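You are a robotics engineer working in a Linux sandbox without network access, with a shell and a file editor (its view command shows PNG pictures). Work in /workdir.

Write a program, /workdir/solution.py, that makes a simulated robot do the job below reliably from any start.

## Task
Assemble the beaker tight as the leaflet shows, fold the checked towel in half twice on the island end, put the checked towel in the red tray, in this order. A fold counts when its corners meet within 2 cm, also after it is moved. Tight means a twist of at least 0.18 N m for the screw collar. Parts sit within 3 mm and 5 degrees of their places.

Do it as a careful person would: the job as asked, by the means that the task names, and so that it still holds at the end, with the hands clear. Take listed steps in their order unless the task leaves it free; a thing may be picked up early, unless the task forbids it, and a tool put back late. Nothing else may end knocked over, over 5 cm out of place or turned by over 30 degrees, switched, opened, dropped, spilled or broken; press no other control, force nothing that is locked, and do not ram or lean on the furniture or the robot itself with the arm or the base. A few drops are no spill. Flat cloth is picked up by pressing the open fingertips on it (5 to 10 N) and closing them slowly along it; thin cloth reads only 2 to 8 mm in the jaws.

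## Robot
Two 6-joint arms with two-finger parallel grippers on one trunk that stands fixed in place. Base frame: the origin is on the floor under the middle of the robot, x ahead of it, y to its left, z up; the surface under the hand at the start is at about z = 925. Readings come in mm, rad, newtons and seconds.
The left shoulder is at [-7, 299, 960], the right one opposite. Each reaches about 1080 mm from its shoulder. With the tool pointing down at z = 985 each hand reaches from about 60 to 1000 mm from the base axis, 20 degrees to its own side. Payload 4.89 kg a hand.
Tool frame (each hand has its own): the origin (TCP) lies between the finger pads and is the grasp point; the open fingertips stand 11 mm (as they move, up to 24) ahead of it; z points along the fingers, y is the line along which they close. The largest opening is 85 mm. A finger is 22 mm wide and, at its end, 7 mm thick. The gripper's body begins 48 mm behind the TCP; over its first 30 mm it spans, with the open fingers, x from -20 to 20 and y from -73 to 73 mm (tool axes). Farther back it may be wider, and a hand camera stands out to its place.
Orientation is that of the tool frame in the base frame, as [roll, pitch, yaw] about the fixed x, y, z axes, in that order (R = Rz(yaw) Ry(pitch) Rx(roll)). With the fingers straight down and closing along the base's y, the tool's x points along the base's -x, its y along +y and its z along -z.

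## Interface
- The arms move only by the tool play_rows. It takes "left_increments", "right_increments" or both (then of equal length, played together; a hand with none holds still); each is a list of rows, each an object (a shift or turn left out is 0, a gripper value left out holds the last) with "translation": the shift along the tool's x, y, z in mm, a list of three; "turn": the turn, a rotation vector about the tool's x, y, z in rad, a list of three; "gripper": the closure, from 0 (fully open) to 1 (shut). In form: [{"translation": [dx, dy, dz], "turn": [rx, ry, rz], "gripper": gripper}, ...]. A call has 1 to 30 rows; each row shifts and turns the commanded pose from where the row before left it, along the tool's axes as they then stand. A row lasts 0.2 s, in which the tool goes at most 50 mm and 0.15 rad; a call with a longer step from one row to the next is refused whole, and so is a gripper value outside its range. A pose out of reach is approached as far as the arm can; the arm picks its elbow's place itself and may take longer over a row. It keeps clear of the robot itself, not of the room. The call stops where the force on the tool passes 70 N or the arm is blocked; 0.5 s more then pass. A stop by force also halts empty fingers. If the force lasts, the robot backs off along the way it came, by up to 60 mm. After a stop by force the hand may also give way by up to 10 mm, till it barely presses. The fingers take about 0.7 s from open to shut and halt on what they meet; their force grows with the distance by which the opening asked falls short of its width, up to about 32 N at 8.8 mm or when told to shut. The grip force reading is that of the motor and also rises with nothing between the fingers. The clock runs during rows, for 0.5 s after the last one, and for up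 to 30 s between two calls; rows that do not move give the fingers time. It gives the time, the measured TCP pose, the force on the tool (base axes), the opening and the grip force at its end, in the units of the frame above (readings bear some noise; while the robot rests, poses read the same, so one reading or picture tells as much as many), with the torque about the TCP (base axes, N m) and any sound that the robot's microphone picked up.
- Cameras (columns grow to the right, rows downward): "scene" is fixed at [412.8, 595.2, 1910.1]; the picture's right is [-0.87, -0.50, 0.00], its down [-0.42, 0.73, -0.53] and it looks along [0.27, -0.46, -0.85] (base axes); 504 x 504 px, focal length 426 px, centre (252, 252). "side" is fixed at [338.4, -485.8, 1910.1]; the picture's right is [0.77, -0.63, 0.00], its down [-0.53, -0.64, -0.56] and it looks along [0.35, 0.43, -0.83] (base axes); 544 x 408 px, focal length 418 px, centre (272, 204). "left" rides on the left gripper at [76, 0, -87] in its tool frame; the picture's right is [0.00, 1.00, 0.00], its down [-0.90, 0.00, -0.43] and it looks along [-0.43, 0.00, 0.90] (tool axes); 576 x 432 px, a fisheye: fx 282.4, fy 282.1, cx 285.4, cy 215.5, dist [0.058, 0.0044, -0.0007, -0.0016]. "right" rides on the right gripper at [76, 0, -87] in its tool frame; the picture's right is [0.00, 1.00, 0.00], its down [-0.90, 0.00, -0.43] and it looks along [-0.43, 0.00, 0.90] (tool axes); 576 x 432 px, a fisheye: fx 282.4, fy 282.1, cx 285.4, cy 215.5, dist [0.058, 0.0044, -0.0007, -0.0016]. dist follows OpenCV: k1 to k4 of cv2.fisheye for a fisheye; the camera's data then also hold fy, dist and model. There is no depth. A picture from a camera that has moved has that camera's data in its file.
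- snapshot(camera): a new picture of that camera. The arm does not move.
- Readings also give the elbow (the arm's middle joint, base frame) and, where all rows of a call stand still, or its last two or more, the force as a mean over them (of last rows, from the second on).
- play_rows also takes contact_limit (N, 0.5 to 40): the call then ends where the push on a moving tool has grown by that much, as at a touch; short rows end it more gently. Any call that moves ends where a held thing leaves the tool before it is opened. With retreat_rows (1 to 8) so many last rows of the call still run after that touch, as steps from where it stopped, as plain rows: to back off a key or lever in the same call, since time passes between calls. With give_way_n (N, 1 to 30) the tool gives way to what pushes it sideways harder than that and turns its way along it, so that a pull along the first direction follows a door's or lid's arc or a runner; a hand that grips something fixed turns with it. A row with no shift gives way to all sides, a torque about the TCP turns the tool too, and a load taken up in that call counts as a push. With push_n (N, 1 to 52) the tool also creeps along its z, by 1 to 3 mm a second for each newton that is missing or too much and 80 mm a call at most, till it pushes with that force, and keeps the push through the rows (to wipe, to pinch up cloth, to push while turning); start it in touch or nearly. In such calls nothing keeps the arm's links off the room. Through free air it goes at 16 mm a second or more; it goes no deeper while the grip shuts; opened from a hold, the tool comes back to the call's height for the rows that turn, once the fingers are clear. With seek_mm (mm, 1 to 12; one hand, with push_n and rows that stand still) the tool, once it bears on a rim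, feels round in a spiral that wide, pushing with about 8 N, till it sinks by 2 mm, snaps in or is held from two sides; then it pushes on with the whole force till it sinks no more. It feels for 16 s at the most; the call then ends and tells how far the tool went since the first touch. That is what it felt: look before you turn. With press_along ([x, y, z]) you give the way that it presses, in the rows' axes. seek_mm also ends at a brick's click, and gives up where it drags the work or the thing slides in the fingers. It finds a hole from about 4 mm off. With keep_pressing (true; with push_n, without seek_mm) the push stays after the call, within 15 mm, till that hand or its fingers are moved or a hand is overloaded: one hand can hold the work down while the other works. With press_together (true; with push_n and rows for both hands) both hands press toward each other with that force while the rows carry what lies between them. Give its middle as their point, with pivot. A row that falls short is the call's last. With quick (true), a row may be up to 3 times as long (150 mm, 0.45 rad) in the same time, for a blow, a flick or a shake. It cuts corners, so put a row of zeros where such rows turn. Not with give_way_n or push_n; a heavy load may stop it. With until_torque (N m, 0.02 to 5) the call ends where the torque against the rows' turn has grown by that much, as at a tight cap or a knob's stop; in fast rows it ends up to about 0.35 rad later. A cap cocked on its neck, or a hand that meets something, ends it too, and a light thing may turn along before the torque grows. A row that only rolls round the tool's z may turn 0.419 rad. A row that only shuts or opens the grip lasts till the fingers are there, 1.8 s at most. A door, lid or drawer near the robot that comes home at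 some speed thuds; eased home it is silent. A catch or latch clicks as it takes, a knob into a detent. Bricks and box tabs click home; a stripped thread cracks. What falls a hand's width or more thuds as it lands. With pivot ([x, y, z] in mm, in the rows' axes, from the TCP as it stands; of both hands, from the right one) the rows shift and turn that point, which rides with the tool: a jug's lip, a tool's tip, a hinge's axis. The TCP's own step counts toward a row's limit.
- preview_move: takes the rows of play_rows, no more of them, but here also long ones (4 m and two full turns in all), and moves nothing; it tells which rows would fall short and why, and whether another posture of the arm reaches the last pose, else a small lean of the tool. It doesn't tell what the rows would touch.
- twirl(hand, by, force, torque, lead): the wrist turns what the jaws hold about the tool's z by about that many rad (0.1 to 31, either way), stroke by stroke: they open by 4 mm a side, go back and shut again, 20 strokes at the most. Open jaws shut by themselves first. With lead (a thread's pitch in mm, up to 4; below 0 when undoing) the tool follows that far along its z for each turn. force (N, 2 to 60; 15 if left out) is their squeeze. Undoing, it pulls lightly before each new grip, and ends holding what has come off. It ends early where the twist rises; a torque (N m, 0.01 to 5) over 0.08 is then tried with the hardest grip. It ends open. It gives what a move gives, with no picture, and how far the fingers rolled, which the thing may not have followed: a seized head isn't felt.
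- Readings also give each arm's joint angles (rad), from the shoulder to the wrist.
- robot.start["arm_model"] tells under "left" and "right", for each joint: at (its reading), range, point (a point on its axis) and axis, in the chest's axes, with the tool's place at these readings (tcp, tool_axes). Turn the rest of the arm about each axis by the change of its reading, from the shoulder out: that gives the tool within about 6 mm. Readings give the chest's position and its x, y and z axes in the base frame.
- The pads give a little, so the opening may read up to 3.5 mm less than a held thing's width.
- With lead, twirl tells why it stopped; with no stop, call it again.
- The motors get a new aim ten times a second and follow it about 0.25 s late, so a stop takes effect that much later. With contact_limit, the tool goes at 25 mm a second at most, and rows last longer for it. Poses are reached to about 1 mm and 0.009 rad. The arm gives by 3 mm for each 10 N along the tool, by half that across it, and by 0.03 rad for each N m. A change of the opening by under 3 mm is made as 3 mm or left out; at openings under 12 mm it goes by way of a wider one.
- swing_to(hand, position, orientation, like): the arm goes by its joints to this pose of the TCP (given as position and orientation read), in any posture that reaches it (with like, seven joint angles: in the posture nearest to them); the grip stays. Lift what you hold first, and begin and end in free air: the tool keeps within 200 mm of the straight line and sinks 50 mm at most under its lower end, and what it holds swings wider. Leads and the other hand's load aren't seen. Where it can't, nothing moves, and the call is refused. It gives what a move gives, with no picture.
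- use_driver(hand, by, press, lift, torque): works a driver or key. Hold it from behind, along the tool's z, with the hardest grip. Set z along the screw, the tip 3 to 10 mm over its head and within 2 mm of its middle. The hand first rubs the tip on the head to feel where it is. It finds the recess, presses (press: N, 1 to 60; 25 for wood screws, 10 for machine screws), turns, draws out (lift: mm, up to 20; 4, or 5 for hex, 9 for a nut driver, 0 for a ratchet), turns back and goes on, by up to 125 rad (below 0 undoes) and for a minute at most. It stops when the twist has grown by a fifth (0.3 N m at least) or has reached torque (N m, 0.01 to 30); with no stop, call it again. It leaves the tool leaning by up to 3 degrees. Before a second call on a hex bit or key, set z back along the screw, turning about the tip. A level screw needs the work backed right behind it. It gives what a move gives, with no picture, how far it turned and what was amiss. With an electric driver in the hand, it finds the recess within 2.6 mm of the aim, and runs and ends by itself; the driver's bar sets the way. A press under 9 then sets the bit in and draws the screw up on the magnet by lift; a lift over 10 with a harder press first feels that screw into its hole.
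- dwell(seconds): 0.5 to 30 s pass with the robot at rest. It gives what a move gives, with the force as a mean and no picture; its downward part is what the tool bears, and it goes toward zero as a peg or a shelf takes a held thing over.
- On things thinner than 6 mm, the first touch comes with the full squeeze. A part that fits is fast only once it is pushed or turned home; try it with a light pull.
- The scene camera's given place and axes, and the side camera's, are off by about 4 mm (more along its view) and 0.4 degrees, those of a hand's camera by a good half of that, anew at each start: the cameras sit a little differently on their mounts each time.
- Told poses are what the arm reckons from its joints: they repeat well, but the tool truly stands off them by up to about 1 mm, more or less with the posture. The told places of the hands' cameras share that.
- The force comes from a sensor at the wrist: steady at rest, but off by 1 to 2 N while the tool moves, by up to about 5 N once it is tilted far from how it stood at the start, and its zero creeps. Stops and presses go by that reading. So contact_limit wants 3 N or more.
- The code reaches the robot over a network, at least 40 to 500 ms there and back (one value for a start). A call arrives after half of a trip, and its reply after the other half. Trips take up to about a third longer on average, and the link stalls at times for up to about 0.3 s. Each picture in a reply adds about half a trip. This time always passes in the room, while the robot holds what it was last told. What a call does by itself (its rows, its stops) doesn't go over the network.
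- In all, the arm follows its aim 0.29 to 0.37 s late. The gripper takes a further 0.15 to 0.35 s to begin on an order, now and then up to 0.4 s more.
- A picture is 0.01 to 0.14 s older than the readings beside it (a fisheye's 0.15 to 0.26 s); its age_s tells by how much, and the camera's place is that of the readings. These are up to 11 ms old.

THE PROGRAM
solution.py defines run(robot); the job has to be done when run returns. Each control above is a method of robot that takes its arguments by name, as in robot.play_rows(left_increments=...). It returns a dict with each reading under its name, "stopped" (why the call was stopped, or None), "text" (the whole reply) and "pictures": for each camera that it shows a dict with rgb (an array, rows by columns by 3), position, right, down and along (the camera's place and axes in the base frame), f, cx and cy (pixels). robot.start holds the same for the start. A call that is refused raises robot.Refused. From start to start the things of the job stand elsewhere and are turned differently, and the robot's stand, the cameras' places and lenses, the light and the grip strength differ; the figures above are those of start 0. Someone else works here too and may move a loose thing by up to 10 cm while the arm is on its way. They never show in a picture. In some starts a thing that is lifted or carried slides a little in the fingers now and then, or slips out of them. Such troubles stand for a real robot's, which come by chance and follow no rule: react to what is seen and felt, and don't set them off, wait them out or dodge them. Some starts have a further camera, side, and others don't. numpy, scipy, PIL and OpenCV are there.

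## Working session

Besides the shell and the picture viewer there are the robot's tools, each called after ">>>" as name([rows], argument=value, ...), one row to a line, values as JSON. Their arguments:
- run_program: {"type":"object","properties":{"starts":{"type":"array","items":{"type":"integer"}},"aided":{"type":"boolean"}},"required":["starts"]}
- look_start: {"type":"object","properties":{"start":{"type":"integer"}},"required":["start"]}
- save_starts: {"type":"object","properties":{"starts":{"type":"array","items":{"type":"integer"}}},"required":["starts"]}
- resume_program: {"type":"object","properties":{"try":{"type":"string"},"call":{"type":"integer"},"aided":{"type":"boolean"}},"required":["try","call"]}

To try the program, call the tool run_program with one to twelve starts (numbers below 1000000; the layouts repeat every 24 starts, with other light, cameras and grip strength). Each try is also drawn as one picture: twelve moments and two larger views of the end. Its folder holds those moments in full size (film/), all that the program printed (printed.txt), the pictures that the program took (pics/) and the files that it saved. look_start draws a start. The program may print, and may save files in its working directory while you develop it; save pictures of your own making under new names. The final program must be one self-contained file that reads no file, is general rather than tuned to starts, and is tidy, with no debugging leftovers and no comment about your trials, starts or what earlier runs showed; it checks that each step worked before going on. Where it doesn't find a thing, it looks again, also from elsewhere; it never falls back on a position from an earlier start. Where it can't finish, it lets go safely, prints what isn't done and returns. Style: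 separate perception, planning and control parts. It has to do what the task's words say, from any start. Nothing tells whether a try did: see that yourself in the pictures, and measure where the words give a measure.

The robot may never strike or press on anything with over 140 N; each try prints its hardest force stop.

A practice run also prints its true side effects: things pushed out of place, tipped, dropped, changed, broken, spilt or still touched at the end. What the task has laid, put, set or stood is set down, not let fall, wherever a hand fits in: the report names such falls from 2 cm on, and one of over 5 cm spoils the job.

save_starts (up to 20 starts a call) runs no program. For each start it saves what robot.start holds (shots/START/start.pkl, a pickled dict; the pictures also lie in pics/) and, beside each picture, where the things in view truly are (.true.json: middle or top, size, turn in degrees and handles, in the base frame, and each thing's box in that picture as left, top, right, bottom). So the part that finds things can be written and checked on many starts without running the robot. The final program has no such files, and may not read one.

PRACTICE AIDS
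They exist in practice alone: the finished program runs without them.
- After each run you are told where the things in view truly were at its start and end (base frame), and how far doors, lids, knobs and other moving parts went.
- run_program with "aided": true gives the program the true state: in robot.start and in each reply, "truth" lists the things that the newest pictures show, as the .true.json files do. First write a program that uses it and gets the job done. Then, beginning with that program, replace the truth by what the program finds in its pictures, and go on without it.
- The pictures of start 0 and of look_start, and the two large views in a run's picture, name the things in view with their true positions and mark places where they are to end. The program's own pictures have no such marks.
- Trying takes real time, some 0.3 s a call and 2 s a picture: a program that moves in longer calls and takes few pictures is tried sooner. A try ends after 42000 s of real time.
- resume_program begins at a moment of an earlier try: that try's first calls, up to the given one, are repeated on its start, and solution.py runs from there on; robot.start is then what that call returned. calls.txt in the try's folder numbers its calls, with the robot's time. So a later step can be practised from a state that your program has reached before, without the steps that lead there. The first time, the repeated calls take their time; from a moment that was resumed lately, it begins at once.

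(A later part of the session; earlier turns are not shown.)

```bash
cd /workdir && cat dev/src/a_head.py dev/src/b0_shapes.py dev/src/b1_view.py
```

```text
"""Assemble the beaker, fold the checked towel in half twice and lay it in the red tray.

Lengths are in mm, angles in rad and forces in N; places are in the base frame unless said otherwise.
The parts of the file: shapes, perception, planning, control, and the job itself.
"""
from dataclasses import dataclass, field

import cv2
import numpy as np
from scipy import ndimage
from scipy.spatial.transform import Rotation

X, Y, Z = np.eye(3)
TABLE = 925.0


class Trouble(Exception):
    """A step that did not work."""


def unit(v):
    v = np.asarray(v, float)
    return v / (np.linalg.norm(v, axis=-1, keepdims=True) + 1e-12)


def norm(v):
    return np.linalg.norm(v, axis=-1)


def turned(rotvec):
    return cv2.Rodrigues(np.asarray(rotvec, float))[0]


def rotvec(R):
    return Rotation.from_matrix(R).as_rotvec()


def angle_between(a, b):
    return float(np.arccos(np.clip(unit(a) @ unit(b), -1, 1)))


def turn_onto(a, b):
    """The smallest rotation that takes the direction a to the direction b."""
    axis = np.cross(a, b)
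    return turned(unit(axis if norm(axis) > 1e-9 else np.cross(a, [0.6, 0.8, 0])) * angle_between(a, b))


def heading(angle):
    return np.array([np.cos(angle), np.sin(angle), 0.0])


def at_height(point, z):
    return np.array([point[0], point[1], z], float)


@dataclass
class Pose:
    p: np.ndarray
    R: np.ndarray = field(default_factory=lambda: np.eye(3))

    def __call__(self, points):
        return np.asarray(points, float) @ self.R.T + self.p

    def __matmul__(self, other):
        return Pose(self(other.p), self.R @ other.R)

    def inverse(self):
        return Pose(-self.R.T @ self.p, self.R.T)

    def shifted(self, by):
        return Pose(self.p + by, self.R)

    def toward(self, other, share):
        return Pose(self.p + share * (other.p - self.p), self.R @ turned(share * rotvec(self.R.T @ other.R)))

    @property
    def axis(self):
        return self.R[:, 2]


def pointing_down(yaw=0.0, pitch=0.0):
    """Tool axes with the camera behind the fingers as seen along yaw, and the fingers pitched forward."""
    return turned(yaw * Z) @ turned(-pitch * Y) @ np.diag([-1.0, 1.0, -1.0])


# ======================================================================================================
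# Shapes: the gripper and the things of the job, each as a list of convex pieces
# ======================================================================================================

WIDEST = 85.2
PAD_HALF_WIDTH = 11.0
PAD_THICKNESS = 7.0


def tip_ahead(opening):
    """How far the fingertips stand ahead of the TCP."""
    return float(np.interp(opening, [15, 36, 58, 72, 85], [24, 23, 20, 16.5, 10.5]))


def box(xs, ys, zs):
    return np.array([[x, y, z] for x in xs for y in ys for z in zs], float)


def gripper_pieces(opening):
    """The fingers, their links and the palm, in the tool frame."""
    gap, tip = opening / 2, tip_ahead(opening)
    pieces = [box([-30, 30], [-42, 42], [-60, -78])]
    for side in (-1, 1):
        root = box([-14, 14], side * np.array([gap - 1, gap + 16]), [tip - 39])
        pieces += [box([-PAD_HALF_WIDTH, PAD_HALF_WIDTH], side * np.array([gap, gap + PAD_THICKNESS]), [tip - 38, tip]),
                   box([-8, 8], side * np.array([gap, gap + 13]), [tip - 38, tip - 7]),
                   np.vstack([root, box([-20, 20], side * np.array([0.8 * gap, 0.4 * gap + 50]), [-46]),
                              box([-20, 20], side * np.array([10, 73]), [-68])])]
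    return pieces


def circle(radius, z, count=32):
    turn = np.linspace(0, 2 * np.pi, count, endpoint=False)
    return np.c_[radius * np.cos(turn), radius * np.sin(turn), np.full(count, z)]


def lathe(*profile):
    return [np.vstack([circle(*a), circle(*b)]) for a, b in zip(profile, profile[1:]) if a[1] != b[1]]


def rod(path, radius):
    """A round rod along a path that lies in the x-z plane."""
    path, section = np.array(path, float), circle(radius, 0, 12)
    across = np.cross(unit(np.gradient(path, axis=0)), Y)
    rims = [point + section[:, :1] * side + section[:, 1:2] * Y for point, side in zip(path, across)]
    return [np.vstack(pair) for pair in zip(rims, rims[1:])]


def band(inner, outer, top, bottom):
    corners = np.stack([circle(r, z) for r in (inner, outer) for z in (top, bottom)], axis=1)
    return [np.vstack([corners[k - 1], corners[k]]) for k in range(len(corners))]


def handle_path(side):
    bend = [(43 + 14 * np.sin(a), -18.5 + 14 * np.cos(a)) for a in np.linspace(0, np.pi / 2, 4)]
    return [(side * r, 0, z) for r, z in [(29, -4.5), (39, -4.5), *bend, (56.7, -25), (56.4, -49)]]


@dataclass(eq=False)
class Shape:
    """A rigid thing. Its origin is the middle of its top, its z axis points up when it stands."""
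    name: str
    tint: str
    pieces: list
    tilts: tuple = (0,)
    round: bool = True
    hole: float = 0.0
    sure: float = 0.42

    def __post_init__(self):
        self.points = np.unique(np.vstack(self.pieces).round(3), axis=0)
        self.height = -self.points[:, 2].min()
        self.middle = np.array([0, 0, -self.height / 2])


CUP = Shape('cup', 'teal', lathe((22.7, 0), (23.2, -20.5), (27, -20.5), (27.9, -23), (27.7, -50), (27.2, -78),
                                 (26.6, -104), (25.8, -107)), sure=0.3)
RING = Shape('handle ring', 'yellow', band(24.3, 30, 0, -8.5) + rod(handle_path(-1), 4.5) + rod(handle_path(1), 4.5),
             tilts=(0, 55), round=False)
SPOUT = Shape('spout', 'white', lathe((5.5, 0), (7.1, -2), (7.25, -17), (12, -22), (14.5, -29.5), (22.5, -29.5),
                                      (22.5, -32), (19.3, -32), (18.2, -40)), tilts=(0, 33))
COLLAR = Shape('screw collar', 'teal', lathe((26.1, 0), (26.4, -7), (28.8, -7), (28.8, -21.5)), tilts=(0, 19), hole=15.2)
COVER = Shape('cover', 'clear', lathe((19, 0), (24.3, -3), (27.3, -8), (27.9, -14), (28, -44)), tilts=(0, 19))
POST = Shape('post', 'white', lathe((24, 0), (26, -2), (25.8, -53)))

# The heights of the parts' tops over that of the cup: as they are put on, and of the collar once it is tight.
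SEATS = {RING: -12.0, SPOUT: 32.0, COLLAR: 13.5, COVER: 47.0}
MOUTHS = {RING: (24.0, 8.5, 20.5), SPOUT: (-18.2, 40, 8), COLLAR: (23.5, 21.5, 9), COVER: (26.5, 44, 7)}
TIGHT_COLLAR = 9.0
COLLAR_STEP_WIDTH, COLLAR_STEP_HEIGHT = 52.5, 7.0


# ======================================================================================================
# Perception
# ======================================================================================================


def ramp(values, low, high):
    return np.clip((values - low) / (high - low), 0, 1)


def sample(image, uv):
    """The image's values at pixel places of any array shape."""
    flat = np.asarray(uv, np.float32).reshape(-1, 2)
    padded = np.vstack([flat, np.zeros((-len(flat) % 512, 2), np.float32)]).reshape(-1, 512, 2)
    values = cv2.remap(image, padded, None, cv2.INTER_LINEAR, borderMode=cv2.BORDER_REPLICATE)
    return values.reshape((-1,) + image.shape[2:])[:len(flat)].reshape(uv.shape[:-1] + image.shape[2:])


class View:
    """A picture of a hand camera. Colours are taken relative to that of the island's top."""

    def __init__(self, picture, tool, opening, mount=None, cast=None):
        u, _, vt = np.linalg.svd(np.array([picture['right'], picture['down'], picture['along']], float).T)
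        self.tool, self.carried = tool, []
        self.camera = Pose(np.array(picture['position'], float), u @ vt) if mount is None else tool @ mount
        self.focal = np.array([picture['f'], picture['fy']])
        self.centre = np.array([picture['cx'], picture['cy']])
        self.bend = np.r_[np.array(picture['dist'])[::-1], 1]
        self.rgb = cv2.GaussianBlur(np.asarray(picture['rgb'], np.float32), (0, 0), 0.7) + 4
        self.size = self.rgb.shape[:2]
        rows, columns = np.indices(self.size)
        margin = np.minimum.reduce([rows, columns, self.size[0] - 1 - rows, self.size[1] - 1 - columns]) < 4
        fingers = cv2.dilate(self.mask([self.tool(piece) for piece in gripper_pieces(opening)]), np.ones((7, 7)))
        self.free = (fingers == 0) & ~margin & (np.hypot(columns - self.centre[0], rows - self.centre[1]) < 300)
        self.cast = self.top_colour() if cast is None else cast
        logs = np.log(self.rgb / self.cast)
        self.red, self.blue = logs[..., 0] - logs[..., 1], logs[..., 2] - logs[..., 1]
        plain = self.free & (np.hypot(self.red, self.blue) < 0.05) & (np.abs(logs[..., 1]) < 0.5)
        self.light = logs[..., 1] - (np.median(logs[..., 1][plain]) if plain.sum() > 2000 else 0)
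        r, g, b = np.moveaxis(self.rgb / self.cast, 2, 0)
        self.colour = np.dstack([0.5 * g, 1.5 * (r - g), 1.5 * (b - g)]).astype(np.float32)
        self._tints = {}

    def top_colour(self):
        """The commonest dull colour near the middle of the picture."""
        middle = np.s_[20:240, 120:-120]
        pixels = self.rgb[middle][self.free[middle]]
        chroma = np.log(pixels[:, [0, 2]] / pixels[:, [1]])
        dull = (norm(chroma - [0.05, -0.05]) < 0.2) & (pixels.max(axis=1) < 250) & (pixels[:, 1] > 70)
        near = norm(chroma - np.median(chroma[dull], axis=0)) < 0.05
        return np.median(pixels[dull & near], axis=0)

    def project(self, points):
        local = (points - self.camera.p) @ self.camera.R
        off = np.hypot(local[..., 0], local[..., 1]) + 1e-9
        angle = np.minimum(np.arctan2(off, local[..., 2]), 1.5)
        return self.centre + self.focal * local[..., :2] * (angle * np.polyval(self.bend, angle ** 2) / off)[..., None]

    def mask(self, pieces):
        image = np.zeros(self.size, np.uint8)
        for piece in pieces:
            cv2.fillConvexPoly(image, cv2.convexHull(np.int32(np.round(16 * self.project(piece)))), 1, shift=4)
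        return image

    def tint(self, name):
        """A map that rises by 1 or more from the background to a thing of that colour."""
        if name not in self._tints:
            self._tints[name] = np.float32(TINTS[name](self.red, self.blue, self.light))
        return self._tints[name]

    def sees(self, hidden=()):
        """1 where the picture shows the room; 0 at the fingers and at the given (shape, pose) pairs."""
        covered = self.mask([pose(piece) for shape, pose in hidden for piece in shape.pieces])
        return np.float32(self.free & (cv2.dilate(covered, np.ones((5, 5))) == 0))


TINTS = {
    'teal': lambda red, blue, light: 2 * ramp(blue - red, 0.2, 0.8) * ramp(blue, -0.15, -0.05),
    'yellow': lambda red, blue, light: 2 * ramp(-blue - 1.5 * np.abs(red - 0.05), 0.2, 0.7),
    'white': lambda red, blue, light: -np.hypot(np.hypot(red, blue) / 0.08, np.minimum(light - 0.35, 0) / 0.12),
    'clear': lambda red, blue, light: -np.hypot(np.hypot(red + 0.06, blue - 0.07) / 0.025, (light - 0.15) / 0.12),
    'light': lambda red, blue, light: light / 0.25,
}


@dataclass
class Outline:
    """Points on a thing's edge as a view shows it, with the picture's direction out of the thing."""
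    points: np.ndarray
    uv: np.ndarray
    outward: np.ndarray

    def only(self, keep):
        return Outline(self.points[keep], self.uv[keep], self.outward[keep])


def marked_edges(view, points, along, outward):
    uv = view.project(points)
    normal = unit(view.project(points + along) - uv) @ [[0, 1], [-1, 0]]
    flip = np.sign(np.sum(normal * (view.project(points + outward) - uv), axis=1))
    return Outline(points, uv, normal * flip[:, None])


def outline(view, shape, pose, spacing=3.0):
    """The silhouette of a shape, with a point about every so many pixels."""
    hulls, points, normals = [], [], []
    for piece in shape.pieces:
        corners = pose(piece)
        uv = view.project(corners)
        order = cv2.convexHull(np.float32(uv), returnPoints=False)[:, 0]
        corners, uv = corners[order], uv[order]
        hulls.append(uv)
        sides = np.roll(uv, -1, axis=0) - uv
        run = np.r_[0, np.cumsum(norm(sides))]
        stops = np.arange((0.618 * len(hulls)) % 1 * spacing, run[-1], spacing)
        k = np.searchsorted(run, stops, side='right') - 1
        share = ((stops - run[k]) / norm(sides[k]))[:, None]
        points.append(corners[k] + share * (np.roll(corners, -1, axis=0)[k] - corners[k]))
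        normals.append(unit(sides[k]) @ [[0, -1], [1, 0]])
    points, normals = np.vstack(points), np.vstack(normals)
    edge = Outline(points, view.project(points), normals)
    origin = np.vstack(hulls).min(axis=0) - 3
    canvas = np.zeros(np.int32(3 * (np.vstack(hulls).max(axis=0) - origin + 3))[::-1], np.uint8)
    for hull in hulls:
        cv2.fillConvexPoly(canvas, np.int32(np.round(48 * (hull - origin))), 1, shift=4)
    outside = [sample(canvas, 3 * (edge.uv + gap * normals - origin)) == 0 for gap in (0.7, 2.0)]
    return edge.only(outside[0] & outside[1])


def hole_rim(view, shape, pose):
    rim = circle(shape.hole, 0, 24)
    facing = pose.axis @ unit(view.camera.p - pose.p) > 0.3
    edge = marked_edges(view, pose(rim), unit(np.cross(Z, rim)) @ pose.R.T, -unit(rim) @ pose.R.T)
    return edge.only(np.full(len(rim), facing))


def edge_offsets(view, tint, seen, edge, reach):
    """For each outline point: how far out the picture's edge lies (pixels), how sure that is, and if it can be seen."""
    steps = np.arange(-int(4 * reach) - 5, int(4 * reach) + 6) / 2
    lines = edge.uv[:, None] + steps[:, None] * edge.outward[:, None]
    colour, tints, clear = sample(view.colour, lines), sample(tint, lines), sample(seen, lines)
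    slope = norm(colour[:, 2:] - colour[:, :-2])[:, 1:-1]
    fall = np.tanh(np.maximum(tints[:, :-6] - tints[:, 6:], 0)) * (clear[:, 3:-3] > 0.5)
    before, here, after = slope[:, :-2], slope[:, 1:-1], slope[:, 2:]
    merit = fall * ((here > before) & (here >= after)) * here ** 0.4 * np.exp(-0.5 * (steps[3:-3] / reach) ** 2)
    pick = np.arange(len(merit)), merit.argmax(axis=1)
    bulge = before[pick] - 2 * here[pick] + after[pick] - 1e-9
    offset = steps[3:-3][pick[1]] + np.clip(0.25 * (before[pick] - after[pick]) / bulge, -0.5, 0.5)
    return offset, fall[pick] * (merit[pick] > 0), clear[:, len(steps) // 2] > 0.5


def align(edges_of, pose, spread, reaches, pivot=None):
    """Move a pose till the edges that edges_of(pose) lists lie on those of the pictures.

    edges_of gives (view, tint, seen, outline) tuples. spread holds the doubt about the given pose: three shifts
    and three turns along its own axes. Returns the pose and the share of its edges that the pictures confirm.
    """
    start, change, support = pose, np.zeros(6), 0.0
    pivot = np.zeros(3) if pivot is None else pivot
    for reach in reaches:
        normal, pull, found, count = np.diag(1 / np.square(spread)), -change / np.square(spread), 0.0, 0.0
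        for view, tint, seen, edge in edges_of(pose):
            if len(edge.uv) == 0:
                continue
            offset, sure, visible = edge_offsets(view, tint, seen, edge, reach)
            shift = np.stack([np.sum((view.project(edge.points + d) - edge.uv) * edge.outward, axis=1)
                              for d in start.R.T], axis=1)
            slopes = np.c_[shift, np.cross((edge.points - pose(pivot)) @ start.R, shift)]
            weight = sure * visible / (1 + (offset / (0.6 * reach)) ** 2) ** 2 / (0.7 * reach) ** 2
            normal = normal + slopes.T @ (slopes * weight[:, None])
            pull = pull + slopes.T @ (weight * offset)
            found += np.sum(sure * visible * np.exp(-0.5 * (offset / 0.9) ** 2))
            count += visible.sum() + 0.1 * (~visible).sum()
        change = change + np.linalg.solve(normal, pull)
        R = turned(change[3:])
        pose, support = start @ Pose(change[:3] + pivot - R @ pivot, R), found / (count + 5)
    return pose, support


def calibrate(view):
    """The hand camera's pose in the tool frame, from where it shows the open finger pads."""
    gap, run = WIDEST / 2, np.linspace(-24, 4, 15)
    marks = []
    for side in (-1, 1):
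        marks += [((-10.6, side * gap, z), Z, X) for z in run]
        marks += [((x, side * gap, 10.3), X, -Z) for x in np.linspace(-6, 6, 9)]
        marks += [((11.4, side * (gap + 1.2), z), Z, -side * Y) for z in run]
        marks += [((11.4, side * (gap + 6.5), z), Z, side * Y) for z in run[:10]]
        marks += [((11.4, side * (gap + y), -26.8), Y, -Z) for y in np.linspace(2.5, 5.5, 5)]
    points, along, darker = (np.array(column, float) for column in zip(*marks))
    tint, everywhere = view.tint('light'), np.ones(view.size, np.float32)

    def edges_of(tool):
        return [(view, tint, everywhere, marked_edges(view, tool(points), along @ tool.R.T, darker @ tool.R.T))]

    def contrast(shift):
        edge = edges_of(view.tool.shifted(view.camera.R @ shift))[0][3]
        return np.tanh(sample(tint, edge.uv - 2 * edge.outward) - sample(tint, edge.uv + 2 * edge.outward)).mean()

    shifts = box(np.arange(-6, 6.1, 1.5), np.arange(-6, 6.1, 1.5), np.arange(-15, 15.1, 3))
    tool = view.tool.shifted(view.camera.R @ max(shifts, key=contrast))
    lens = (view.tool.inverse() @ view.camera).p
    tool, support = align(edges_of, tool, [3, 3, 3, 0.003, 0.003, 0.003], (3, 2, 1.5, 1, 1, 1), lens)
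    return tool.inverse() @ view.camera, support
```

```bash
cd /workdir && cat dev/src/b2_parts.py dev/src/c0_arm.py dev/src/c1_grips.py
```

```text
def edges_in(view, shape, pose, spacing=3.0):
    edge = outline(view, shape, pose, spacing)
    if not shape.hole:
        return edge
    rim = hole_rim(view, shape, pose)
    return Outline(*(np.vstack(pair) for pair in zip(vars(edge).values(), vars(rim).values())))


def grid(centre, radius, step):
    run = np.arange(-(radius // step), radius // step + 1) * step
    return box(run, run, [0]) + centre


def peaks(scores, places, count, apart):
    """The indices of the best places, no two of them close together."""
    scores, best = scores.copy(), []
    while len(best) < count and scores.max() > 0:
        best.append(scores.argmax())
        scores[norm(places - places[best[-1]]) < apart] = 0
    return best


class Finder:
    """Finds the pose of one shape in a set of views; what the other known things cover is left out."""

    def __init__(self, shape, views, others=()):
        self.shape = shape
        self.sights = [(view, view.tint(shape.tint),
                        view.sees([*others, *(load for load in view.carried if load[0] is not shape)])) for view in views]

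    def scan(self, R, places):
        """For each place of the shape's origin: how much more like the shape it looks just inside than outside."""
        middle = places.mean(axis=0)
        total, seen_share = np.zeros(len(places)), np.zeros(len(places))
        for view, tint, seen in self.sights:
            ahead = (middle - view.camera.p) @ view.camera.R
            if ahead[2] < 0.3 * norm(ahead):
                continue
            scale = view.focal[0] / norm(ahead)
            edge = outline(view, self.shape, Pose(middle, R), (5 if self.shape.round else 8) * scale)
            uv = view.project(np.float32(edge.points) + np.float32(places - middle)[:, None])
            gap = np.float32(2.5 * scale * edge.outward)
            visible = sample(seen, uv)
            total += np.mean(visible * np.tanh(sample(tint, uv - gap) - sample(tint, uv + gap)), axis=1)
            seen_share += visible.mean(axis=1)
        return total / (seen_share + 0.2 * len(self.sights))

    def refine(self, pose, shift=6.0, turn=0.25, reaches=(4, 3, 2, 1.5, 1, 1)):
        spread = np.r_[np.broadcast_to(shift, 3), np.broadcast_to(turn, 3)]
        return align(lambda at: [(*sight, edges_in(sight[0], self.shape, at)) for sight in self.sights],
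                     pose, spread, reaches, self.shape.middle)

    def settled(self, pose):
        """Refine a pose; a round thing that stands nearly upright is taken to stand upright."""
        pose, support = self.refine(pose)
        if self.shape.round and angle_between(pose.axis, Z) < 0.13:
            upright = Pose(pose(self.shape.middle) - self.shape.middle)
            return self.refine(upright, 3.0, 1e-4, (2, 1, 1))
        return pose, support

    def postures(self):
        for tilt in np.radians(self.shape.tilts):
            if self.shape.round:
                count = 1 if abs(np.sin(tilt)) < 0.01 else 8 if tilt < 1 else 16
                turns = np.linspace(0, 2 * np.pi, count, endpoint=False)
            else:
                turns = np.arange(0, np.pi if abs(np.sin(tilt)) < 0.01 else 2 * np.pi, np.pi / 14)
            yield from (turned(turn * Z) @ turned(tilt * X) for turn in turns)

    def likely_places(self, centre, radius, floors):
        """A few places on the island where the shape's middle may be."""
        if self.shape.tint in ('teal', 'yellow'):
            places = np.vstack([grid(at_height(centre, z), radius + 40, 5) for z in floors[0] + np.arange(10, 90, 15)])
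            looks = [(sample(cv2.GaussianBlur(tint * seen, (0, 0), 2), uv), sample(seen, uv))
                     for view, tint, seen in self.sights for uv in [view.project(places)]]
            hits, visible = np.moveaxis(np.array(looks), 1, 0)
            agreed = np.where(visible > 0.5, hits, 2).min(axis=0) * (visible.sum(axis=0) > min(1.5, len(hits) - 0.5))
            side = int(np.sqrt(len(places) / 6))
            scores = ndimage.gaussian_filter(agreed.reshape(6, side, side).max(axis=0), 2 if self.shape.round else 5)
            places = places[:side * side]
            return places[peaks(scores.ravel() - 0.25 * scores.max() - 0.01, places, 3, 45)]
        tiles = grid(at_height(centre, self.shape.height), radius + 55, 114)
        places = [grid(tile + floor * Z, 56, 3.5) for tile in tiles for floor in floors]
        scores, places = np.concatenate([self.scan(np.eye(3), tile) for tile in places]), np.vstack(places)
        return places[peaks(scores, places, 5, 25)]

    def search(self, centre, radius, floors):
        """The best pose within about that radius, for a shape that rests at one of the given heights."""
        guesses = []
        for spot in self.likely_places(centre, radius, floors):
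            for R in self.postures():
                lift = -(self.shape.points @ R[2]).min() * Z - at_height(R @ self.shape.middle, 0)
                around = (12, 3) if self.shape.round else (28, 4)
                places = np.vstack([grid(at_height(spot, floor) + lift, *around) for floor in floors])
                scores = self.scan(R, places)
                guesses.append((scores.max(), Pose(places[scores.argmax()], R)))
        guesses.sort(key=lambda guess: -guess[0])
        fits = [self.settled(pose) for _, pose in guesses[:4]]
        return max(fits, key=lambda fit: fit[1], default=(None, 0.0))

    def follow(self, pose):
        """The pose of a shape that should still be about where it was."""
        places = grid(pose.p, 8, 2)
        return self.settled(Pose(places[self.scan(pose.R, places).argmax()], pose.R))

    def support(self, pose):
        return self.refine(pose, 1e-3, 1e-5, (1.5,))[1]

    def refine_held(self, pose, tool):
        """The pose of a thing between the pads: it can only have slid down and swung in their plane."""
        across = tool.R[:, 1]
        down = unit(across[2] * across - Z)
        offset = Pose(pose(self.shape.middle), np.c_[np.cross(across, down), across, down]).inverse() @ pose
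        spread = [0.1, 0.3, 4, 1e-4, 0.02, 1e-4] if self.shape.round else [2, 1, 2, 0.05, 0.05, 0.05]

        def fit(slide, swing):
            guess = tool @ Pose(np.zeros(3), turned(swing * Y)) @ tool.inverse() @ pose.shifted(slide * down)
            centre, support = align(lambda at: [(*sight, edges_in(sight[0], self.shape, at @ offset)) for sight in self.sights],
                                    guess @ offset.inverse(), spread, (4, 3, 2, 1.5, 1, 1))
            return centre @ offset, support

        plain = max((fit(slide, 0) for slide in (0, 4, 8, 12)), key=lambda found: found[1])
        if plain[1] > 0.55:
            return plain
        swung = max((fit(slide, swing) for slide in (0, 5, 10) for swing in (-0.08, 0.08, -0.18, 0.18, -0.3, 0.3)),
                    key=lambda found: found[1])
        return swung if swung[1] > plain[1] + 0.15 else plain



# ======================================================================================================
# Planning
# ======================================================================================================

class ArmModel:
    """The joints of one arm, to tell beforehand where its tool can go."""

    def __init__(self, start, side):
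        model = start['arm_model'][side]
        self.used = norm(np.array(model['axis'])) > 0.5
        chest = Pose(np.array(start['chest position'], float), np.array(start['chest axes'], float).T)
        self.axes = unit(np.array(model['axis'])[self.used] @ chest.R.T)
        self.points = chest(np.array(model['point'])[self.used])
        self.rest = np.array(model['at'])[self.used]
        self.low, self.high = np.array(model['range'])[self.used].T
        self.tool = Pose(chest(model['tcp']), Rotation.from_euler('xyz', start[side + '_orientation']).as_matrix())

    def forward(self, joints):
        """The tool's pose, and each joint's point and axis."""
        frame, points, axes = Pose(np.zeros(3)), [], []
        for point, axis, angle in zip(self.points, self.axes, joints - self.rest):
            points.append(frame(point))
            axes.append(frame.R @ axis)
            R = turned(axis * angle)
            frame = frame @ Pose(point - R @ point, R)
        return frame @ self.tool, np.array(points), np.array(axes)

    def solve(self, pose, spare=0.2):
        """Joint angles for a pose in the arm's usual posture, or None where they'd come near a limit."""
        joints = self.rest.copy()
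        for _ in range(40):
            tool, points, axes = self.forward(joints)
            joints[-1] += axes[-1] @ tool.axis * np.arctan2(tool.R[:, 1] @ pose.R[:, 0] - tool.R[:, 0] @ pose.R[:, 1],
                                                            tool.R[:, 0] @ pose.R[:, 0] + tool.R[:, 1] @ pose.R[:, 1])
            joints[-1] = (joints[-1] + np.pi) % (2 * np.pi) - np.pi
            tool, points, axes = self.forward(joints)
            error = np.r_[pose.p - tool.p, 300 * rotvec(pose.R @ tool.R.T)]
            if norm(error) < 0.3:
                inside = np.all(joints > self.low + spare) and np.all(joints < self.high - spare)
                return joints if inside else None
            slopes = np.vstack([np.cross(axes, tool.p - points).T, 300 * axes.T])
            step = np.linalg.solve(slopes.T @ slopes + 25 * np.eye(6), slopes.T @ error)
            joints[:-1] = np.clip(joints + step / max(1, 2.5 * np.abs(step).max()), self.low, self.high)[:-1]
            joints[-1] += step[-1]
        return None

    def reaches(self, *poses):
        return all(self.solve(pose) is not None for pose in poses)


class Scene:
    """What is known of the things on the island."""

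    def __init__(self):
        self.poses = {}
        self.fitted = []
        self.board = self.tray = None
        self.clutter = np.zeros((0, 3))

    def standing(self, cup):
        """The pose of an upright cup, set to the height of what it stands on."""
        return Pose(at_height(cup.p, CUP.height + (BOARD_TOP if self.board.outside(cup.p) < 0 else TABLE)))

    def note(self, shape, pose):
        """Note where a shape is. The cup takes its parts along."""
        if shape is CUP:
            pose = self.standing(pose) if pose.axis[2] > 0.999 else pose
            for part in self.fitted:
                self.poses[part] = self.poses[part].shifted(pose.p - self.poses[CUP].p)
        self.poses[shape] = pose

    def others(self, *shapes):
        return [(shape, pose) for shape, pose in self.poses.items() if shape not in shapes]

    def hiding(self, shape):
        """The known things that may hide a shape: not those of the beaker, where it lies on top of that."""
        on_top = shape is not CUP and {shape, CUP} <= set(self.poses) and norm(self.poses[shape].p - self.poses[CUP].p) < 60
        return self.others(shape, *([CUP] + self.fitted) * bool(on_top))

    def obstacles(self, *ignored):
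        points = [pose(shape.points * [share, share, 1]) for shape, pose in self.others(*ignored)
                  for share in ((1, 0.5) if shape.round else (1,))]
        return np.vstack([self.clutter, *points])

    def floor(self, points):
        return np.where(self.board.outside(points) < 5, BOARD_TOP, TABLE + 1)

    def free_spot(self, wish, room, *ignored):
        """The place on the bare island nearest to the wished one that has so much room around it."""
        spots, obstacles = grid(at_height(wish, TABLE), 120, 15), self.obstacles(*ignored)[:, :2]
        spots = spots[spots[:, 0] > wish[0] - 20]
        gaps = np.minimum(norm(spots[:, None, :2] - obstacles).min(axis=1), self.board.outside(spots) + 30)
        return spots[np.argmin(norm(spots - wish) + 10 * np.maximum(room - gaps, 0))]


@dataclass
class Grip:
    """A way to hold a shape: the tool's pose in the shape's frame as it closes, and once the pads have righted it."""
    tool: Pose
    held: Pose
    width: float
    opening: float
    cost: float


def pads_at(point, approach, closing, width):
    """The tool pose that has the point between the pads, 8 mm behind their tips."""
    return Pose(point + (8 - tip_ahead(width)) * approach, np.c_[np.cross(closing, approach), closing, approach])


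ROUND_GRIPS = {CUP: (55.8, 48), SPOUT: (14.5, 16), COLLAR: (58, 17.5), COVER: (56, 30)}


def round_grips(shape):
    width, deepest = ROUND_GRIPS[shape]
    for turn in np.linspace(-np.pi, np.pi, 24, endpoint=False):
        for pitch in (0, -0.22, 0.22, -0.45, 0.45):
            for less in (0, 3):
                depth = deepest - less - 8 * np.cos(pitch) - 9 * abs(np.sin(pitch))
                tool = pads_at(-depth * Z, turned(pitch * heading(turn)) @ -Z, heading(turn), width)
                for spare in (22, 12):
                    yield Grip(tool, tool, width, width + spare, 3 * abs(pitch) + 0.2 * less + 0.4 * (spare < 20))


def handle_grips():
    """The ring by the bend of a handle; the pads turn the handle into their own plane."""
    for side in (-1, 1):
        bend = Pose(np.array([side * 50, 0, -4.5]))
        for closing in (Y, -Y):
            for pitch in (0, 0.25, 0.5):
                for depth in (17, 12, 7):
                    approach = turned(side * pitch * Y) @ -Z
                    held = pads_at(bend.p - depth * Z, approach, closing, 9)
                    camera_outside = held.R[0, 0] * side > 0
                    for skew in (0, -0.2, 0.2, -0.4, 0.4):
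                        tool = bend @ Pose(np.zeros(3), turned(skew * X)) @ bend.inverse() @ held
                        yield Grip(tool, held, 9, 24 + 30 * abs(skew),
                                   1.5 * pitch + 0.08 * (17 - depth) + 2 * abs(skew) + 0.5 * camera_outside)


def girth_grips():
    """The ring across its band, between the handles."""
    for turn in np.radians([90, 70, 110, -90, -70, -110]):
        for pitch in (0, -0.2, 0.2, -0.4, 0.4, -0.6, 0.6):
            tool = pads_at(-3 * Z, turned(pitch * heading(turn)) @ -Z, heading(turn), 60)
            for spare in (20, 12):
                yield Grip(tool, tool, 60, 60 + spare, 2.5 + 1.5 * abs(pitch) + abs(np.cos(turn)) + 0.4 * (spare < 20))


def band_grips():
    """The ring by the flat faces of its band: good enough to move it, though not to fit it."""
    for turn in np.radians([50, 70, 90, 110, 130, -50, -70, -90, -110, -130]):
        point = 27 * heading(turn) - 4.25 * Z
        for closing in (Z, -Z):
            for pitch in (0, -0.35, 0.35):
                held = pads_at(point, -heading(turn + pitch), closing, 8.5)
                yield Grip(held, held, 8.5, 28, abs(pitch) + abs(np.cos(turn)))


def grips_for(shape):
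    return [*handle_grips(), *girth_grips()] if shape is RING else list(round_grips(shape))


def backed_off(tool, distance):
    return tool.shifted(-distance * tool.axis)


def clearance(tool, opening, obstacles):
    """The gap between the gripper, with its camera, and the nearest of the points."""
    local = tool.inverse()(obstacles[norm(obstacles - tool.p) < 170])
    gap, tip = opening / 2, tip_ahead(opening)
    local[:, 1] = np.abs(local[:, 1])
    blocks = [([-11, gap, -30], [11, gap + 7, tip + 2]), ([-8, gap, -30], [8, gap + 13, tip - 7]),
              ([-16, gap - 1, -40], [16, gap + 18, tip - 39]), ([-20, 0, -160], [20, 0.4 * gap + 52, -44]),
              ([-42, 0, -160], [100, 42, -62])]
    return min(norm(np.maximum(np.maximum(low - local, local - high), 0)).min(initial=99)
               for low, high in np.array(blocks))


def height_over_floor(tool, grip, scene):
    points = tool(np.vstack(gripper_pieces(grip.opening) + gripper_pieces(grip.width)))
    return (points[:, 2] - scene.floor(points)).min()


def rated_grips(shape, pose, grips, scene):
    """The grips that touch nothing else, best first, each with its tool pose."""
    obstacles, rated = scene.obstacles(shape), []
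    for grip in grips:
        tool = pose @ grip.tool
        lean = angle_between(tool.axis, -Z)
        if lean < 1.1 and height_over_floor(tool, grip, scene) > 0.8:
            gap = min(clearance(backed_off(tool, back), grip.opening, obstacles) for back in (0, 25))
            if gap > 1.5:
                crowded = (max(0, 14 - gap) / 7) ** 2
                rated.append((grip.cost + 0.7 * lean + crowded + 0.15 * (1 + tool.R[0, 0]), grip, tool))
    return [(grip, tool) for _, grip, tool in sorted(rated, key=lambda entry: entry[0])]


def choose_grip(shape, pose, grips, scene, arm):
    for grip, tool in rated_grips(shape, pose, grips, scene):
        if arm.reaches(tool, backed_off(tool, 70), tool.shifted(70 * Z)):
            return grip
    return None


def resting(shape, R, spot):
    """The pose in which a shape so turned rests with its middle over a spot."""
    return Pose(spot - at_height(R @ shape.middle, (shape.points @ R[2]).min()), R)


def handier_pose(pose, held, spot, scene, arm):
    """Where to lay the ring, as it lies now but turned, so that it can then be taken by a handle."""
    for turn in sorted(np.linspace(-np.pi, np.pi, 16, endpoint=False), key=abs):
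        new = resting(RING, turned(turn * Z) @ pose.R, spot)
        tool = new @ held.inverse()
        if arm.reaches(tool, tool.shifted(90 * Z)) and choose_grip(RING, new, grips_for(RING), scene, arm):
            return new
    return None


def upright_turns(shape, held, tool):
    """Upright orientations for a held shape, those first that need the least turning of the tool."""
    if shape is RING:
        options = [turned(turn * Z) for turn in (0, np.pi, 0.5, -0.5, np.pi - 0.5, np.pi + 0.5)]
        return sorted(options, key=lambda R: (abs(R[0, 1]) > 0.1, (R @ held.R.T)[0, 0]))
    upright = turn_onto((tool @ held).axis, Z) @ tool.R @ held.R
    options = [turned(turn * Z) @ upright for turn in np.linspace(-np.pi, np.pi, 16, endpoint=False)]
    return sorted(options, key=lambda R: (R @ held.R.T)[0, 0])


def hooking(seat, mouth, low):
    """Poses that bring a part in slantwise: its low side passes the rim, draws the cup into line, and it is righted.

    mouth is the radius (below 0 for a plug), how deep that edge lies under the part's top, and how far it goes in.
    """
    radius, depth, entry = mouth
    edge = seat.p + (entry - depth) * Z + abs(radius) * low
    slant = Pose(edge, turned(0.15 * np.cross(Z, low))) @ Pose(-edge) @ seat.shifted(entry * Z)
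    out = np.sign(radius) * low
    return (slant.shifted(3.5 * out + 3 * Z), slant.shifted(3.5 * out - 5 * Z),
            slant.shifted(-1.2 * out), seat.shifted(entry * Z - 1.2 * out))


def cruising_height(start, goal, hang, obstacles):
    """The TCP's height that takes what hangs so far below it over everything between two places."""
    way = (goal - start)[:2]
    offsets = obstacles[:, :2] - start[:2]
    aside = norm(offsets - np.outer(np.clip(offsets @ way / (way @ way + 1e-9), 0, 1), way))
    return obstacles[aside < 105, 2].max(initial=BOARD_TOP) + 18 + hang


def looking_at(target, yaw, distance, mount, arm, pitch=0.0, above=0.07):
    """A tool pose within reach from which the camera has the target by that angle above the picture's middle."""
    sight = mount.R @ unit([0, -np.tan(above), 1])
    for share, more in [(1, 0), (1, 0.15), (0.7, 0.3), (0.4, 0.45), (0, 0.6)]:
        R = pointing_down(share * yaw, pitch + more)
        tool = Pose(target - R @ (distance * sight + mount.p), R)
        if arm.reaches(tool, tool.shifted(20 * Z)):
            return tool
    raise Trouble('a place that has to be looked at is out of reach')
```

```bash
cd /workdir && cat dev/src/d0_hand.py dev/src/e_job.py; cat dev/debug.py
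```

```text
# ======================================================================================================
# Control
# ======================================================================================================

STILL = {}


def closure(opening):
    return float(np.clip(1 - opening / WIDEST, 0, 1))


def rows_along(poses):
    return [{'translation': (a.R.T @ (b.p - a.p)).tolist(), 'turn': rotvec(a.R.T @ b.R).tolist()}
            for a, b in zip(poses, poses[1:])]


class Rig:
    """The robot: both hands, and its latest readings."""

    def __init__(self, robot):
        self.robot, self.reading, self.sounds = robot, robot.start, ''
        self.left, self.right = Hand(self, 'left'), Hand(self, 'right')

    def calibrate(self):
        self.left.calibrate(Pose(np.array([430.0, 330, 1230]), pointing_down(0, 0.15)))
        self.right.calibrate(Pose(np.array([470.0, -330, 1230]), pointing_down(0, 0.15)))

    def play(self, rows, **options):
        """Play rows, given by hand. Tells whether they ran to their end."""
        for first in range(0, max(map(len, rows.values())), 30):
            chunks = {hand.side + '_increments': some[first:first + 30] for hand, some in rows.items()}
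            try:
                self.reading = self.robot.play_rows(**chunks, **options)
            except self.robot.Refused as refusal:
                raise Trouble(f'a move was refused: {refusal}') from refusal
            self.sounds += ' '.join(line for line in self.reading['text'].splitlines() if line.startswith('heard'))
            if self.reading['stopped']:
                return False
        return True

    def follow(self, ways, step=45.0, **options):
        """Take hands through equally long lists of poses, in straight lines and in time with each other."""
        paths = {hand: [hand.pose] for hand in ways}
        for goals in zip(*ways.values()):
            legs = [(path[-1], goal) for path, goal in zip(paths.values(), goals)]
            count = max(max(norm(b.p - a.p) / step, norm(rotvec(a.R.T @ b.R)) / 0.12) for a, b in legs) // 1 + 1
            for path, (a, b) in zip(paths.values(), legs):
                path += [a.toward(b, share) for share in np.arange(1, count + 1) / count]
        return self.play({hand: rows_along(path) + [STILL] for hand, path in paths.items()}, **options)

    def set_openings(self, hands, opening):
        self.play({hand: [{'gripper': closure(opening)}] for hand in hands})


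class Hand:
    """One arm with its gripper and its camera."""

    def __init__(self, rig, side):
        self.rig, self.side, self.arm = rig, side, ArmModel(rig.reading, side)
        self.mount = self.cast = None

    def read(self, name):
        return np.array(self.rig.reading[f'{self.side}_{name}'], float)

    @property
    def pose(self):
        return Pose(self.read('position'), Rotation.from_euler('xyz', self.read('orientation')).as_matrix())

    @property
    def opening(self):
        return float(self.read('grip_width'))

    @property
    def joints(self):
        return self.read('joint angles')[self.arm.used]

    def tipping(self, way):
        """How much more the fingertip on that side bears than the other one."""
        moment = 1000 * self.read('moment') - np.cross(tip_ahead(self.opening) * self.pose.axis, self.read('ft_force'))
        return float(moment @ np.cross(way, Z)) / (self.opening / 2 + 3)

    def play(self, rows, **options):
        return self.rig.play({self: rows}, **options)

    def move(self, *poses, step=45.0, **options):
        return self.rig.follow({self: poses}, step, **options)

    def rise(self, distance):
        return self.move(self.pose.shifted(distance * Z), step=20)

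    def trim(self, goal):
        """Take up what a move has left over."""
        for _ in range(3):
            if norm(goal.p - self.pose.p) > 0.3 or norm(rotvec(goal.R.T @ self.pose.R)) > 0.004:
                self.move(goal)

    def travel(self, goal, height=0.0, step=45.0):
        """Go to a pose by way of a height, turning the way that the joints allow."""
        start, ends = self.pose, (self.joints, self.arm.solve(goal, 0.05))
        if ends[1] is None:
            raise Trouble('a pose is out of reach')
        first, last = (at_height(pose.p, max(pose.p[2], height)) for pose in (start, goal))
        while last[2] > goal.p[2] and self.arm.solve(Pose(last, goal.R), 0.05) is None:
            last = last + 15 * unit(at_height(self.arm.points[0] - last, 0))
        turning = np.abs(ends[1] - ends[0])[[0, -1]].sum() + angle_between(start.axis, goal.axis)
        shares = np.linspace(0, 1, int(max(norm(last - first) / step, turning / 0.13)) + 2)
        turns = [Rotation.from_matrix(self.arm.forward(ends[0] + s * (ends[1] - ends[0]))[0].R) for s in shares]
        across = [Pose(first + s * (last - first), R.as_matrix()) for s, R in zip(shares[1:-1], turns[1:-1])]
        if not self.move(Pose(first, start.R), *across, Pose(last, goal.R), goal, step=step):
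            raise Trouble('a move was stopped: ' + self.rig.reading['stopped'])

    def go(self, goal, obstacles, carried=None, step=45.0):
        """Travel to a pose over whatever stands in the way; carried are the points of a load, in the tool frame."""
        body = np.vstack(gripper_pieces(self.opening) + ([] if carried is None else [carried]))
        hang = max(-(body @ pose.R[2]).min() for pose in (self.pose, self.pose.toward(goal, 0.5), goal))
        self.travel(goal, cruising_height(self.pose.p, goal.p, hang, obstacles), step)

    def press(self, force, count=6):
        """Press straight down, for so many rows. The push stays on until the next one changes it."""
        self.play([STILL] * count, push_n=force, press_along=list(self.pose.R.T @ -Z))

    def ease(self):
        self.press(1, 8)

    def set_opening(self, opening):
        self.rig.set_openings([self], opening)

    def look(self):
        self.play([STILL])
        picture = self.rig.robot.snapshot(camera=self.side)['pictures'][self.side]
        return View(picture, self.pose, self.opening, self.mount, self.cast)

    def calibrate(self, goal):
        """Learn the camera's mounting and colours, over the bare island."""
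        self.set_opening(WIDEST)
        for back in (0, 40, 80):
            self.travel(goal.shifted(-back * X), self.pose.p[2])
            view = self.look()
            mount, support = calibrate(view)
            if support > 0.6:
                self.mount, self.cast = mount, view.cast
                return
        raise Trouble(f'the {self.side} camera does not show its fingers')


# ======================================================================================================
# The job
# ======================================================================================================

def attempt(step, otherwise):
    """Do a step; where it fails, print what is left undone. Tells whether it worked."""
    try:
        step()
    except Exception as trouble:
        print(f'Not done: {otherwise} ({trouble}).')
        DEBUG(traceback.format_exc())
        return False
    return True


def run(robot):
    rig, scene = Rig(robot), Scene()
    assembler, folder = Assembler(rig.right, scene), Folder(rig, scene)
    if not attempt(rig.calibrate, 'the beaker and the towel are untouched'):
        return
    if not attempt(assembler.assemble, 'the beaker is not assembled'):
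        attempt(assembler.let_go, 'a part of the beaker is not put down')
    if not attempt(folder.finish, 'the towel is not folded twice and in the tray'):
        attempt(folder.put_back, 'the towel is not put down')
    attempt(folder.stand_clear, 'the hands are not parked')


# ---- development hooks (not part of the final program)
import pickle, time, traceback, functools, os
np.set_printoptions(precision=1, suppress=True, linewidth=200)
_LOG = open('log.txt', 'w'); _T = {}; _STATE = {'n': 0, 'rig': None, 'scene': None}; _CHECK = {}
_NAMES = {'cup': 'beaker cup', 'handle ring': 'handle ring', 'spout': 'spout', 'screw collar': 'screw collar', 'cover': 'spout cover'}
def _fmt(a):
    if isinstance(a, (float, np.floating)): return f'{a:.2f}'
    if isinstance(a, Pose): return f'{a.p} tilt {np.degrees(angle_between(a.axis, Z)):.0f}'
    if isinstance(a, Shape): return a.name
    if isinstance(a, Cloth): return f'{a.corners[:, :2].round().astype(int).tolist()} size {a.size} fill {a.fill:.2f} stray {a.stray:.0f} whole {a.whole}'
    if isinstance(a, Quad): return f'{a.corners[:, :2].round().astype(int).tolist()}'
    if isinstance(a, (tuple, list)): return '(' + ', '.join(_fmt(x) for x in a[:6]) + ')'
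    if isinstance(a, Hand): return a.side
    if isinstance(a, (View, Grip)): return type(a).__name__
    return str(a)[:160]
def DEBUG(*a):
    rig = _STATE['rig']
    print(f"{_STATE['n']:4} {rig.reading['time'] if rig else 0:6.1f}", *[_fmt(x) for x in a], file=_LOG, flush=True)
def _err(shape, pose):
    t = _T.get(_NAMES.get(shape.name))
    if not t or pose is None: return ''
    return f"err {pose([0, 0, -27 if shape is RING else -shape.height / 2]) - t['centre']} truetilt {t['tilt']}"
class _Spy:
    def __init__(s, robot): s.robot, s.start, s.Refused = robot, robot.start, robot.Refused
    def __getattr__(s, name):
        def call(**k):
            r = getattr(s.robot, name)(**k); _STATE['n'] += 1
            if name == 'snapshot':
                for t in r.get('truth') or []: _T[t['name']] = t
            else:
                heard = [l for l in r['text'].splitlines() if l.startswith('heard')]
                stop = r['stopped'] if r['stopped'] and 'as much as was asked' not in r['stopped'] else ''
                if heard or stop: DEBUG('  !!', stop[:90], *heard)
                if k.get('push_n', 0) > 30 and not k['right_increments'][0] == {}: DEBUG('    twist', r['right_moment'][2], 'z', r['right_position'][2])
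            return r
        return call
def _wrap(cls, name, after=None):
    f = getattr(cls, name, None)
    if f is None: return
    @functools.wraps(f)
    def g(s, *a, **k):
        try: r = f(s, *a, **k)
        except Trouble as e:
            if not getattr(e, 'told', 0): DEBUG('TROUBLE in', name, e); e.told = 1
            raise
        if after: after(s, r, *a, **k)
        else: DEBUG(name, *a, '->', r)
        return r
    setattr(cls, name, g)
_SHAPES = {s.name: s for s in (CUP, RING, SPOUT, COLLAR, COVER, POST)}
def _plain(a):
    if isinstance(a, Shape): return ('@Shape', a.name)
    if isinstance(a, (Pose, Quad)): return ('@obj', type(a).__name__, _plain(vars(a)))
    if isinstance(a, dict): return ('@dict', [(_plain(k), _plain(v)) for k, v in a.items()])
    if isinstance(a, list): return [_plain(x) for x in a]
    return a
def _back(a):
    if isinstance(a, tuple) and a and isinstance(a[0], str):
        if a[0] == '@Shape': return _SHAPES[a[1]]
        if a[0] == '@obj': return globals()[a[1]](**_back(a[2]))
        if a[0] == '@dict': return {_back(k): _back(v) for k, v in a[1]}
    return [_back(x) for x in a] if isinstance(a, list) else a
def CHECK(tag):
    rig = _STATE['rig']
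    _CHECK[_STATE['n']] = _plain(dict(scene=vars(_STATE['scene']), start={k: v for k, v in _STATE['start'].items() if k not in ('pictures', 'truth')},
                                      hands={h.side: [h.mount, h.cast] for h in (rig.left, rig.right)}))
    pickle.dump(_CHECK, open('check.pkl', 'wb')); DEBUG('== CHECK', tag)
def RESUME(robot, folder=None, n=None):
    """dev/resume.txt: try folder and call number"""
    if folder is None: folder, n = open('/workdir/dev/resume.txt').read().split()
    checks = pickle.load(open(f'/workdir/runs/{folder}/check.pkl', 'rb'))
    state = _back(checks[max(k for k in checks if k <= int(n))])
    now, robot.start = robot.start, state['start']
    rig, scene = Rig(robot), Scene()
    rig.reading = now; _STATE['n'] = int(n); vars(scene).update(state['scene'])
    for h in (rig.left, rig.right): h.mount, h.cast = state['hands'][h.side]
    return rig, scene
def _hook(cls, key):
    init = cls.__init__
    def g(s, *a):
        init(s, *a); _STATE[key] = s
        if key == 'rig': _STATE['start'] = a[0].start
    cls.__init__ = g
_hook(Rig, 'rig'); _hook(Scene, 'scene')
_VIEWS = []
def _looked(s, v):
    v.n = _STATE['n']
    _VIEWS.append(dict(n=v.n, side=s.side, tool=(v.tool.p, v.tool.R), opening=s.opening, mount=None if s.mount is None else (s.mount.p, s.mount.R), cast=s.cast, truth=dict(_T)))
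_wrap(Hand, 'look', _looked)
_wrap(Finder, 'search', lambda s, r, *a, **k: DEBUG('  search', s.shape, *r, _err(s.shape, r[0])))
_wrap(Finder, 'follow', lambda s, r, *a, **k: DEBUG('  follow', s.shape, *r, _err(s.shape, r[0])))
_wrap(Finder, 'support', lambda s, r, p: DEBUG('  support', s.shape, r, _err(s.shape, p)))
_wrap(Finder, 'refine_held', lambda s, r, p, tool, *a, **k: DEBUG('  held', s.shape, r[1], 'moved', tool.R.T @ (r[0](s.shape.middle) - p(s.shape.middle)), np.degrees(tool.R.T @ rotvec(r[0].R @ p.R.T)), _err(s.shape, r[0])))
_settled = Finder.settled
def _settled_log(s, pose):
    import sys
    r = _settled(s, pose)
    if sys._getframe(1).f_code.co_name == 'fit': DEBUG('  sits', s.shape, r[1], 'off', r[0].p - pose.p, 'tilt', np.degrees(angle_between(r[0].axis, Z)), _err(s.shape, r[0]))
    return r
Finder.settled = _settled_log
_wrap(Handler, 'take', lambda s, r, shape, *a, **k: DEBUG('take', shape, 'opening', s.hand.opening, 'lean', np.degrees(angle_between(s.hand.pose.axis, -Z))))
_wrap(Handler, 'lower_onto', lambda s, r, *a, **k: DEBUG('  lowered', r))
for _n in ('survey', 'stand_cup_aside', 'fit', 'tighten', 'close_cover'):
    _wrap(Assembler, _n, lambda s, r, *a, _n=_n: CHECK(_n + ' ' + ' '.join(map(_fmt, a))))
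if 'Folder' in globals(): exec(open('/workdir/dev/debug_towel.py').read())
_run = run
def run(robot):
    t0 = time.time()
    try: _run(_Spy(robot))
    except Exception: DEBUG('CRASH'); traceback.print_exc(file=_LOG); print(traceback.format_exc().splitlines()[-1])
    DEBUG('end; real s', time.time() - t0)
    pickle.dump(_VIEWS, open('views.pkl', 'wb'))
```

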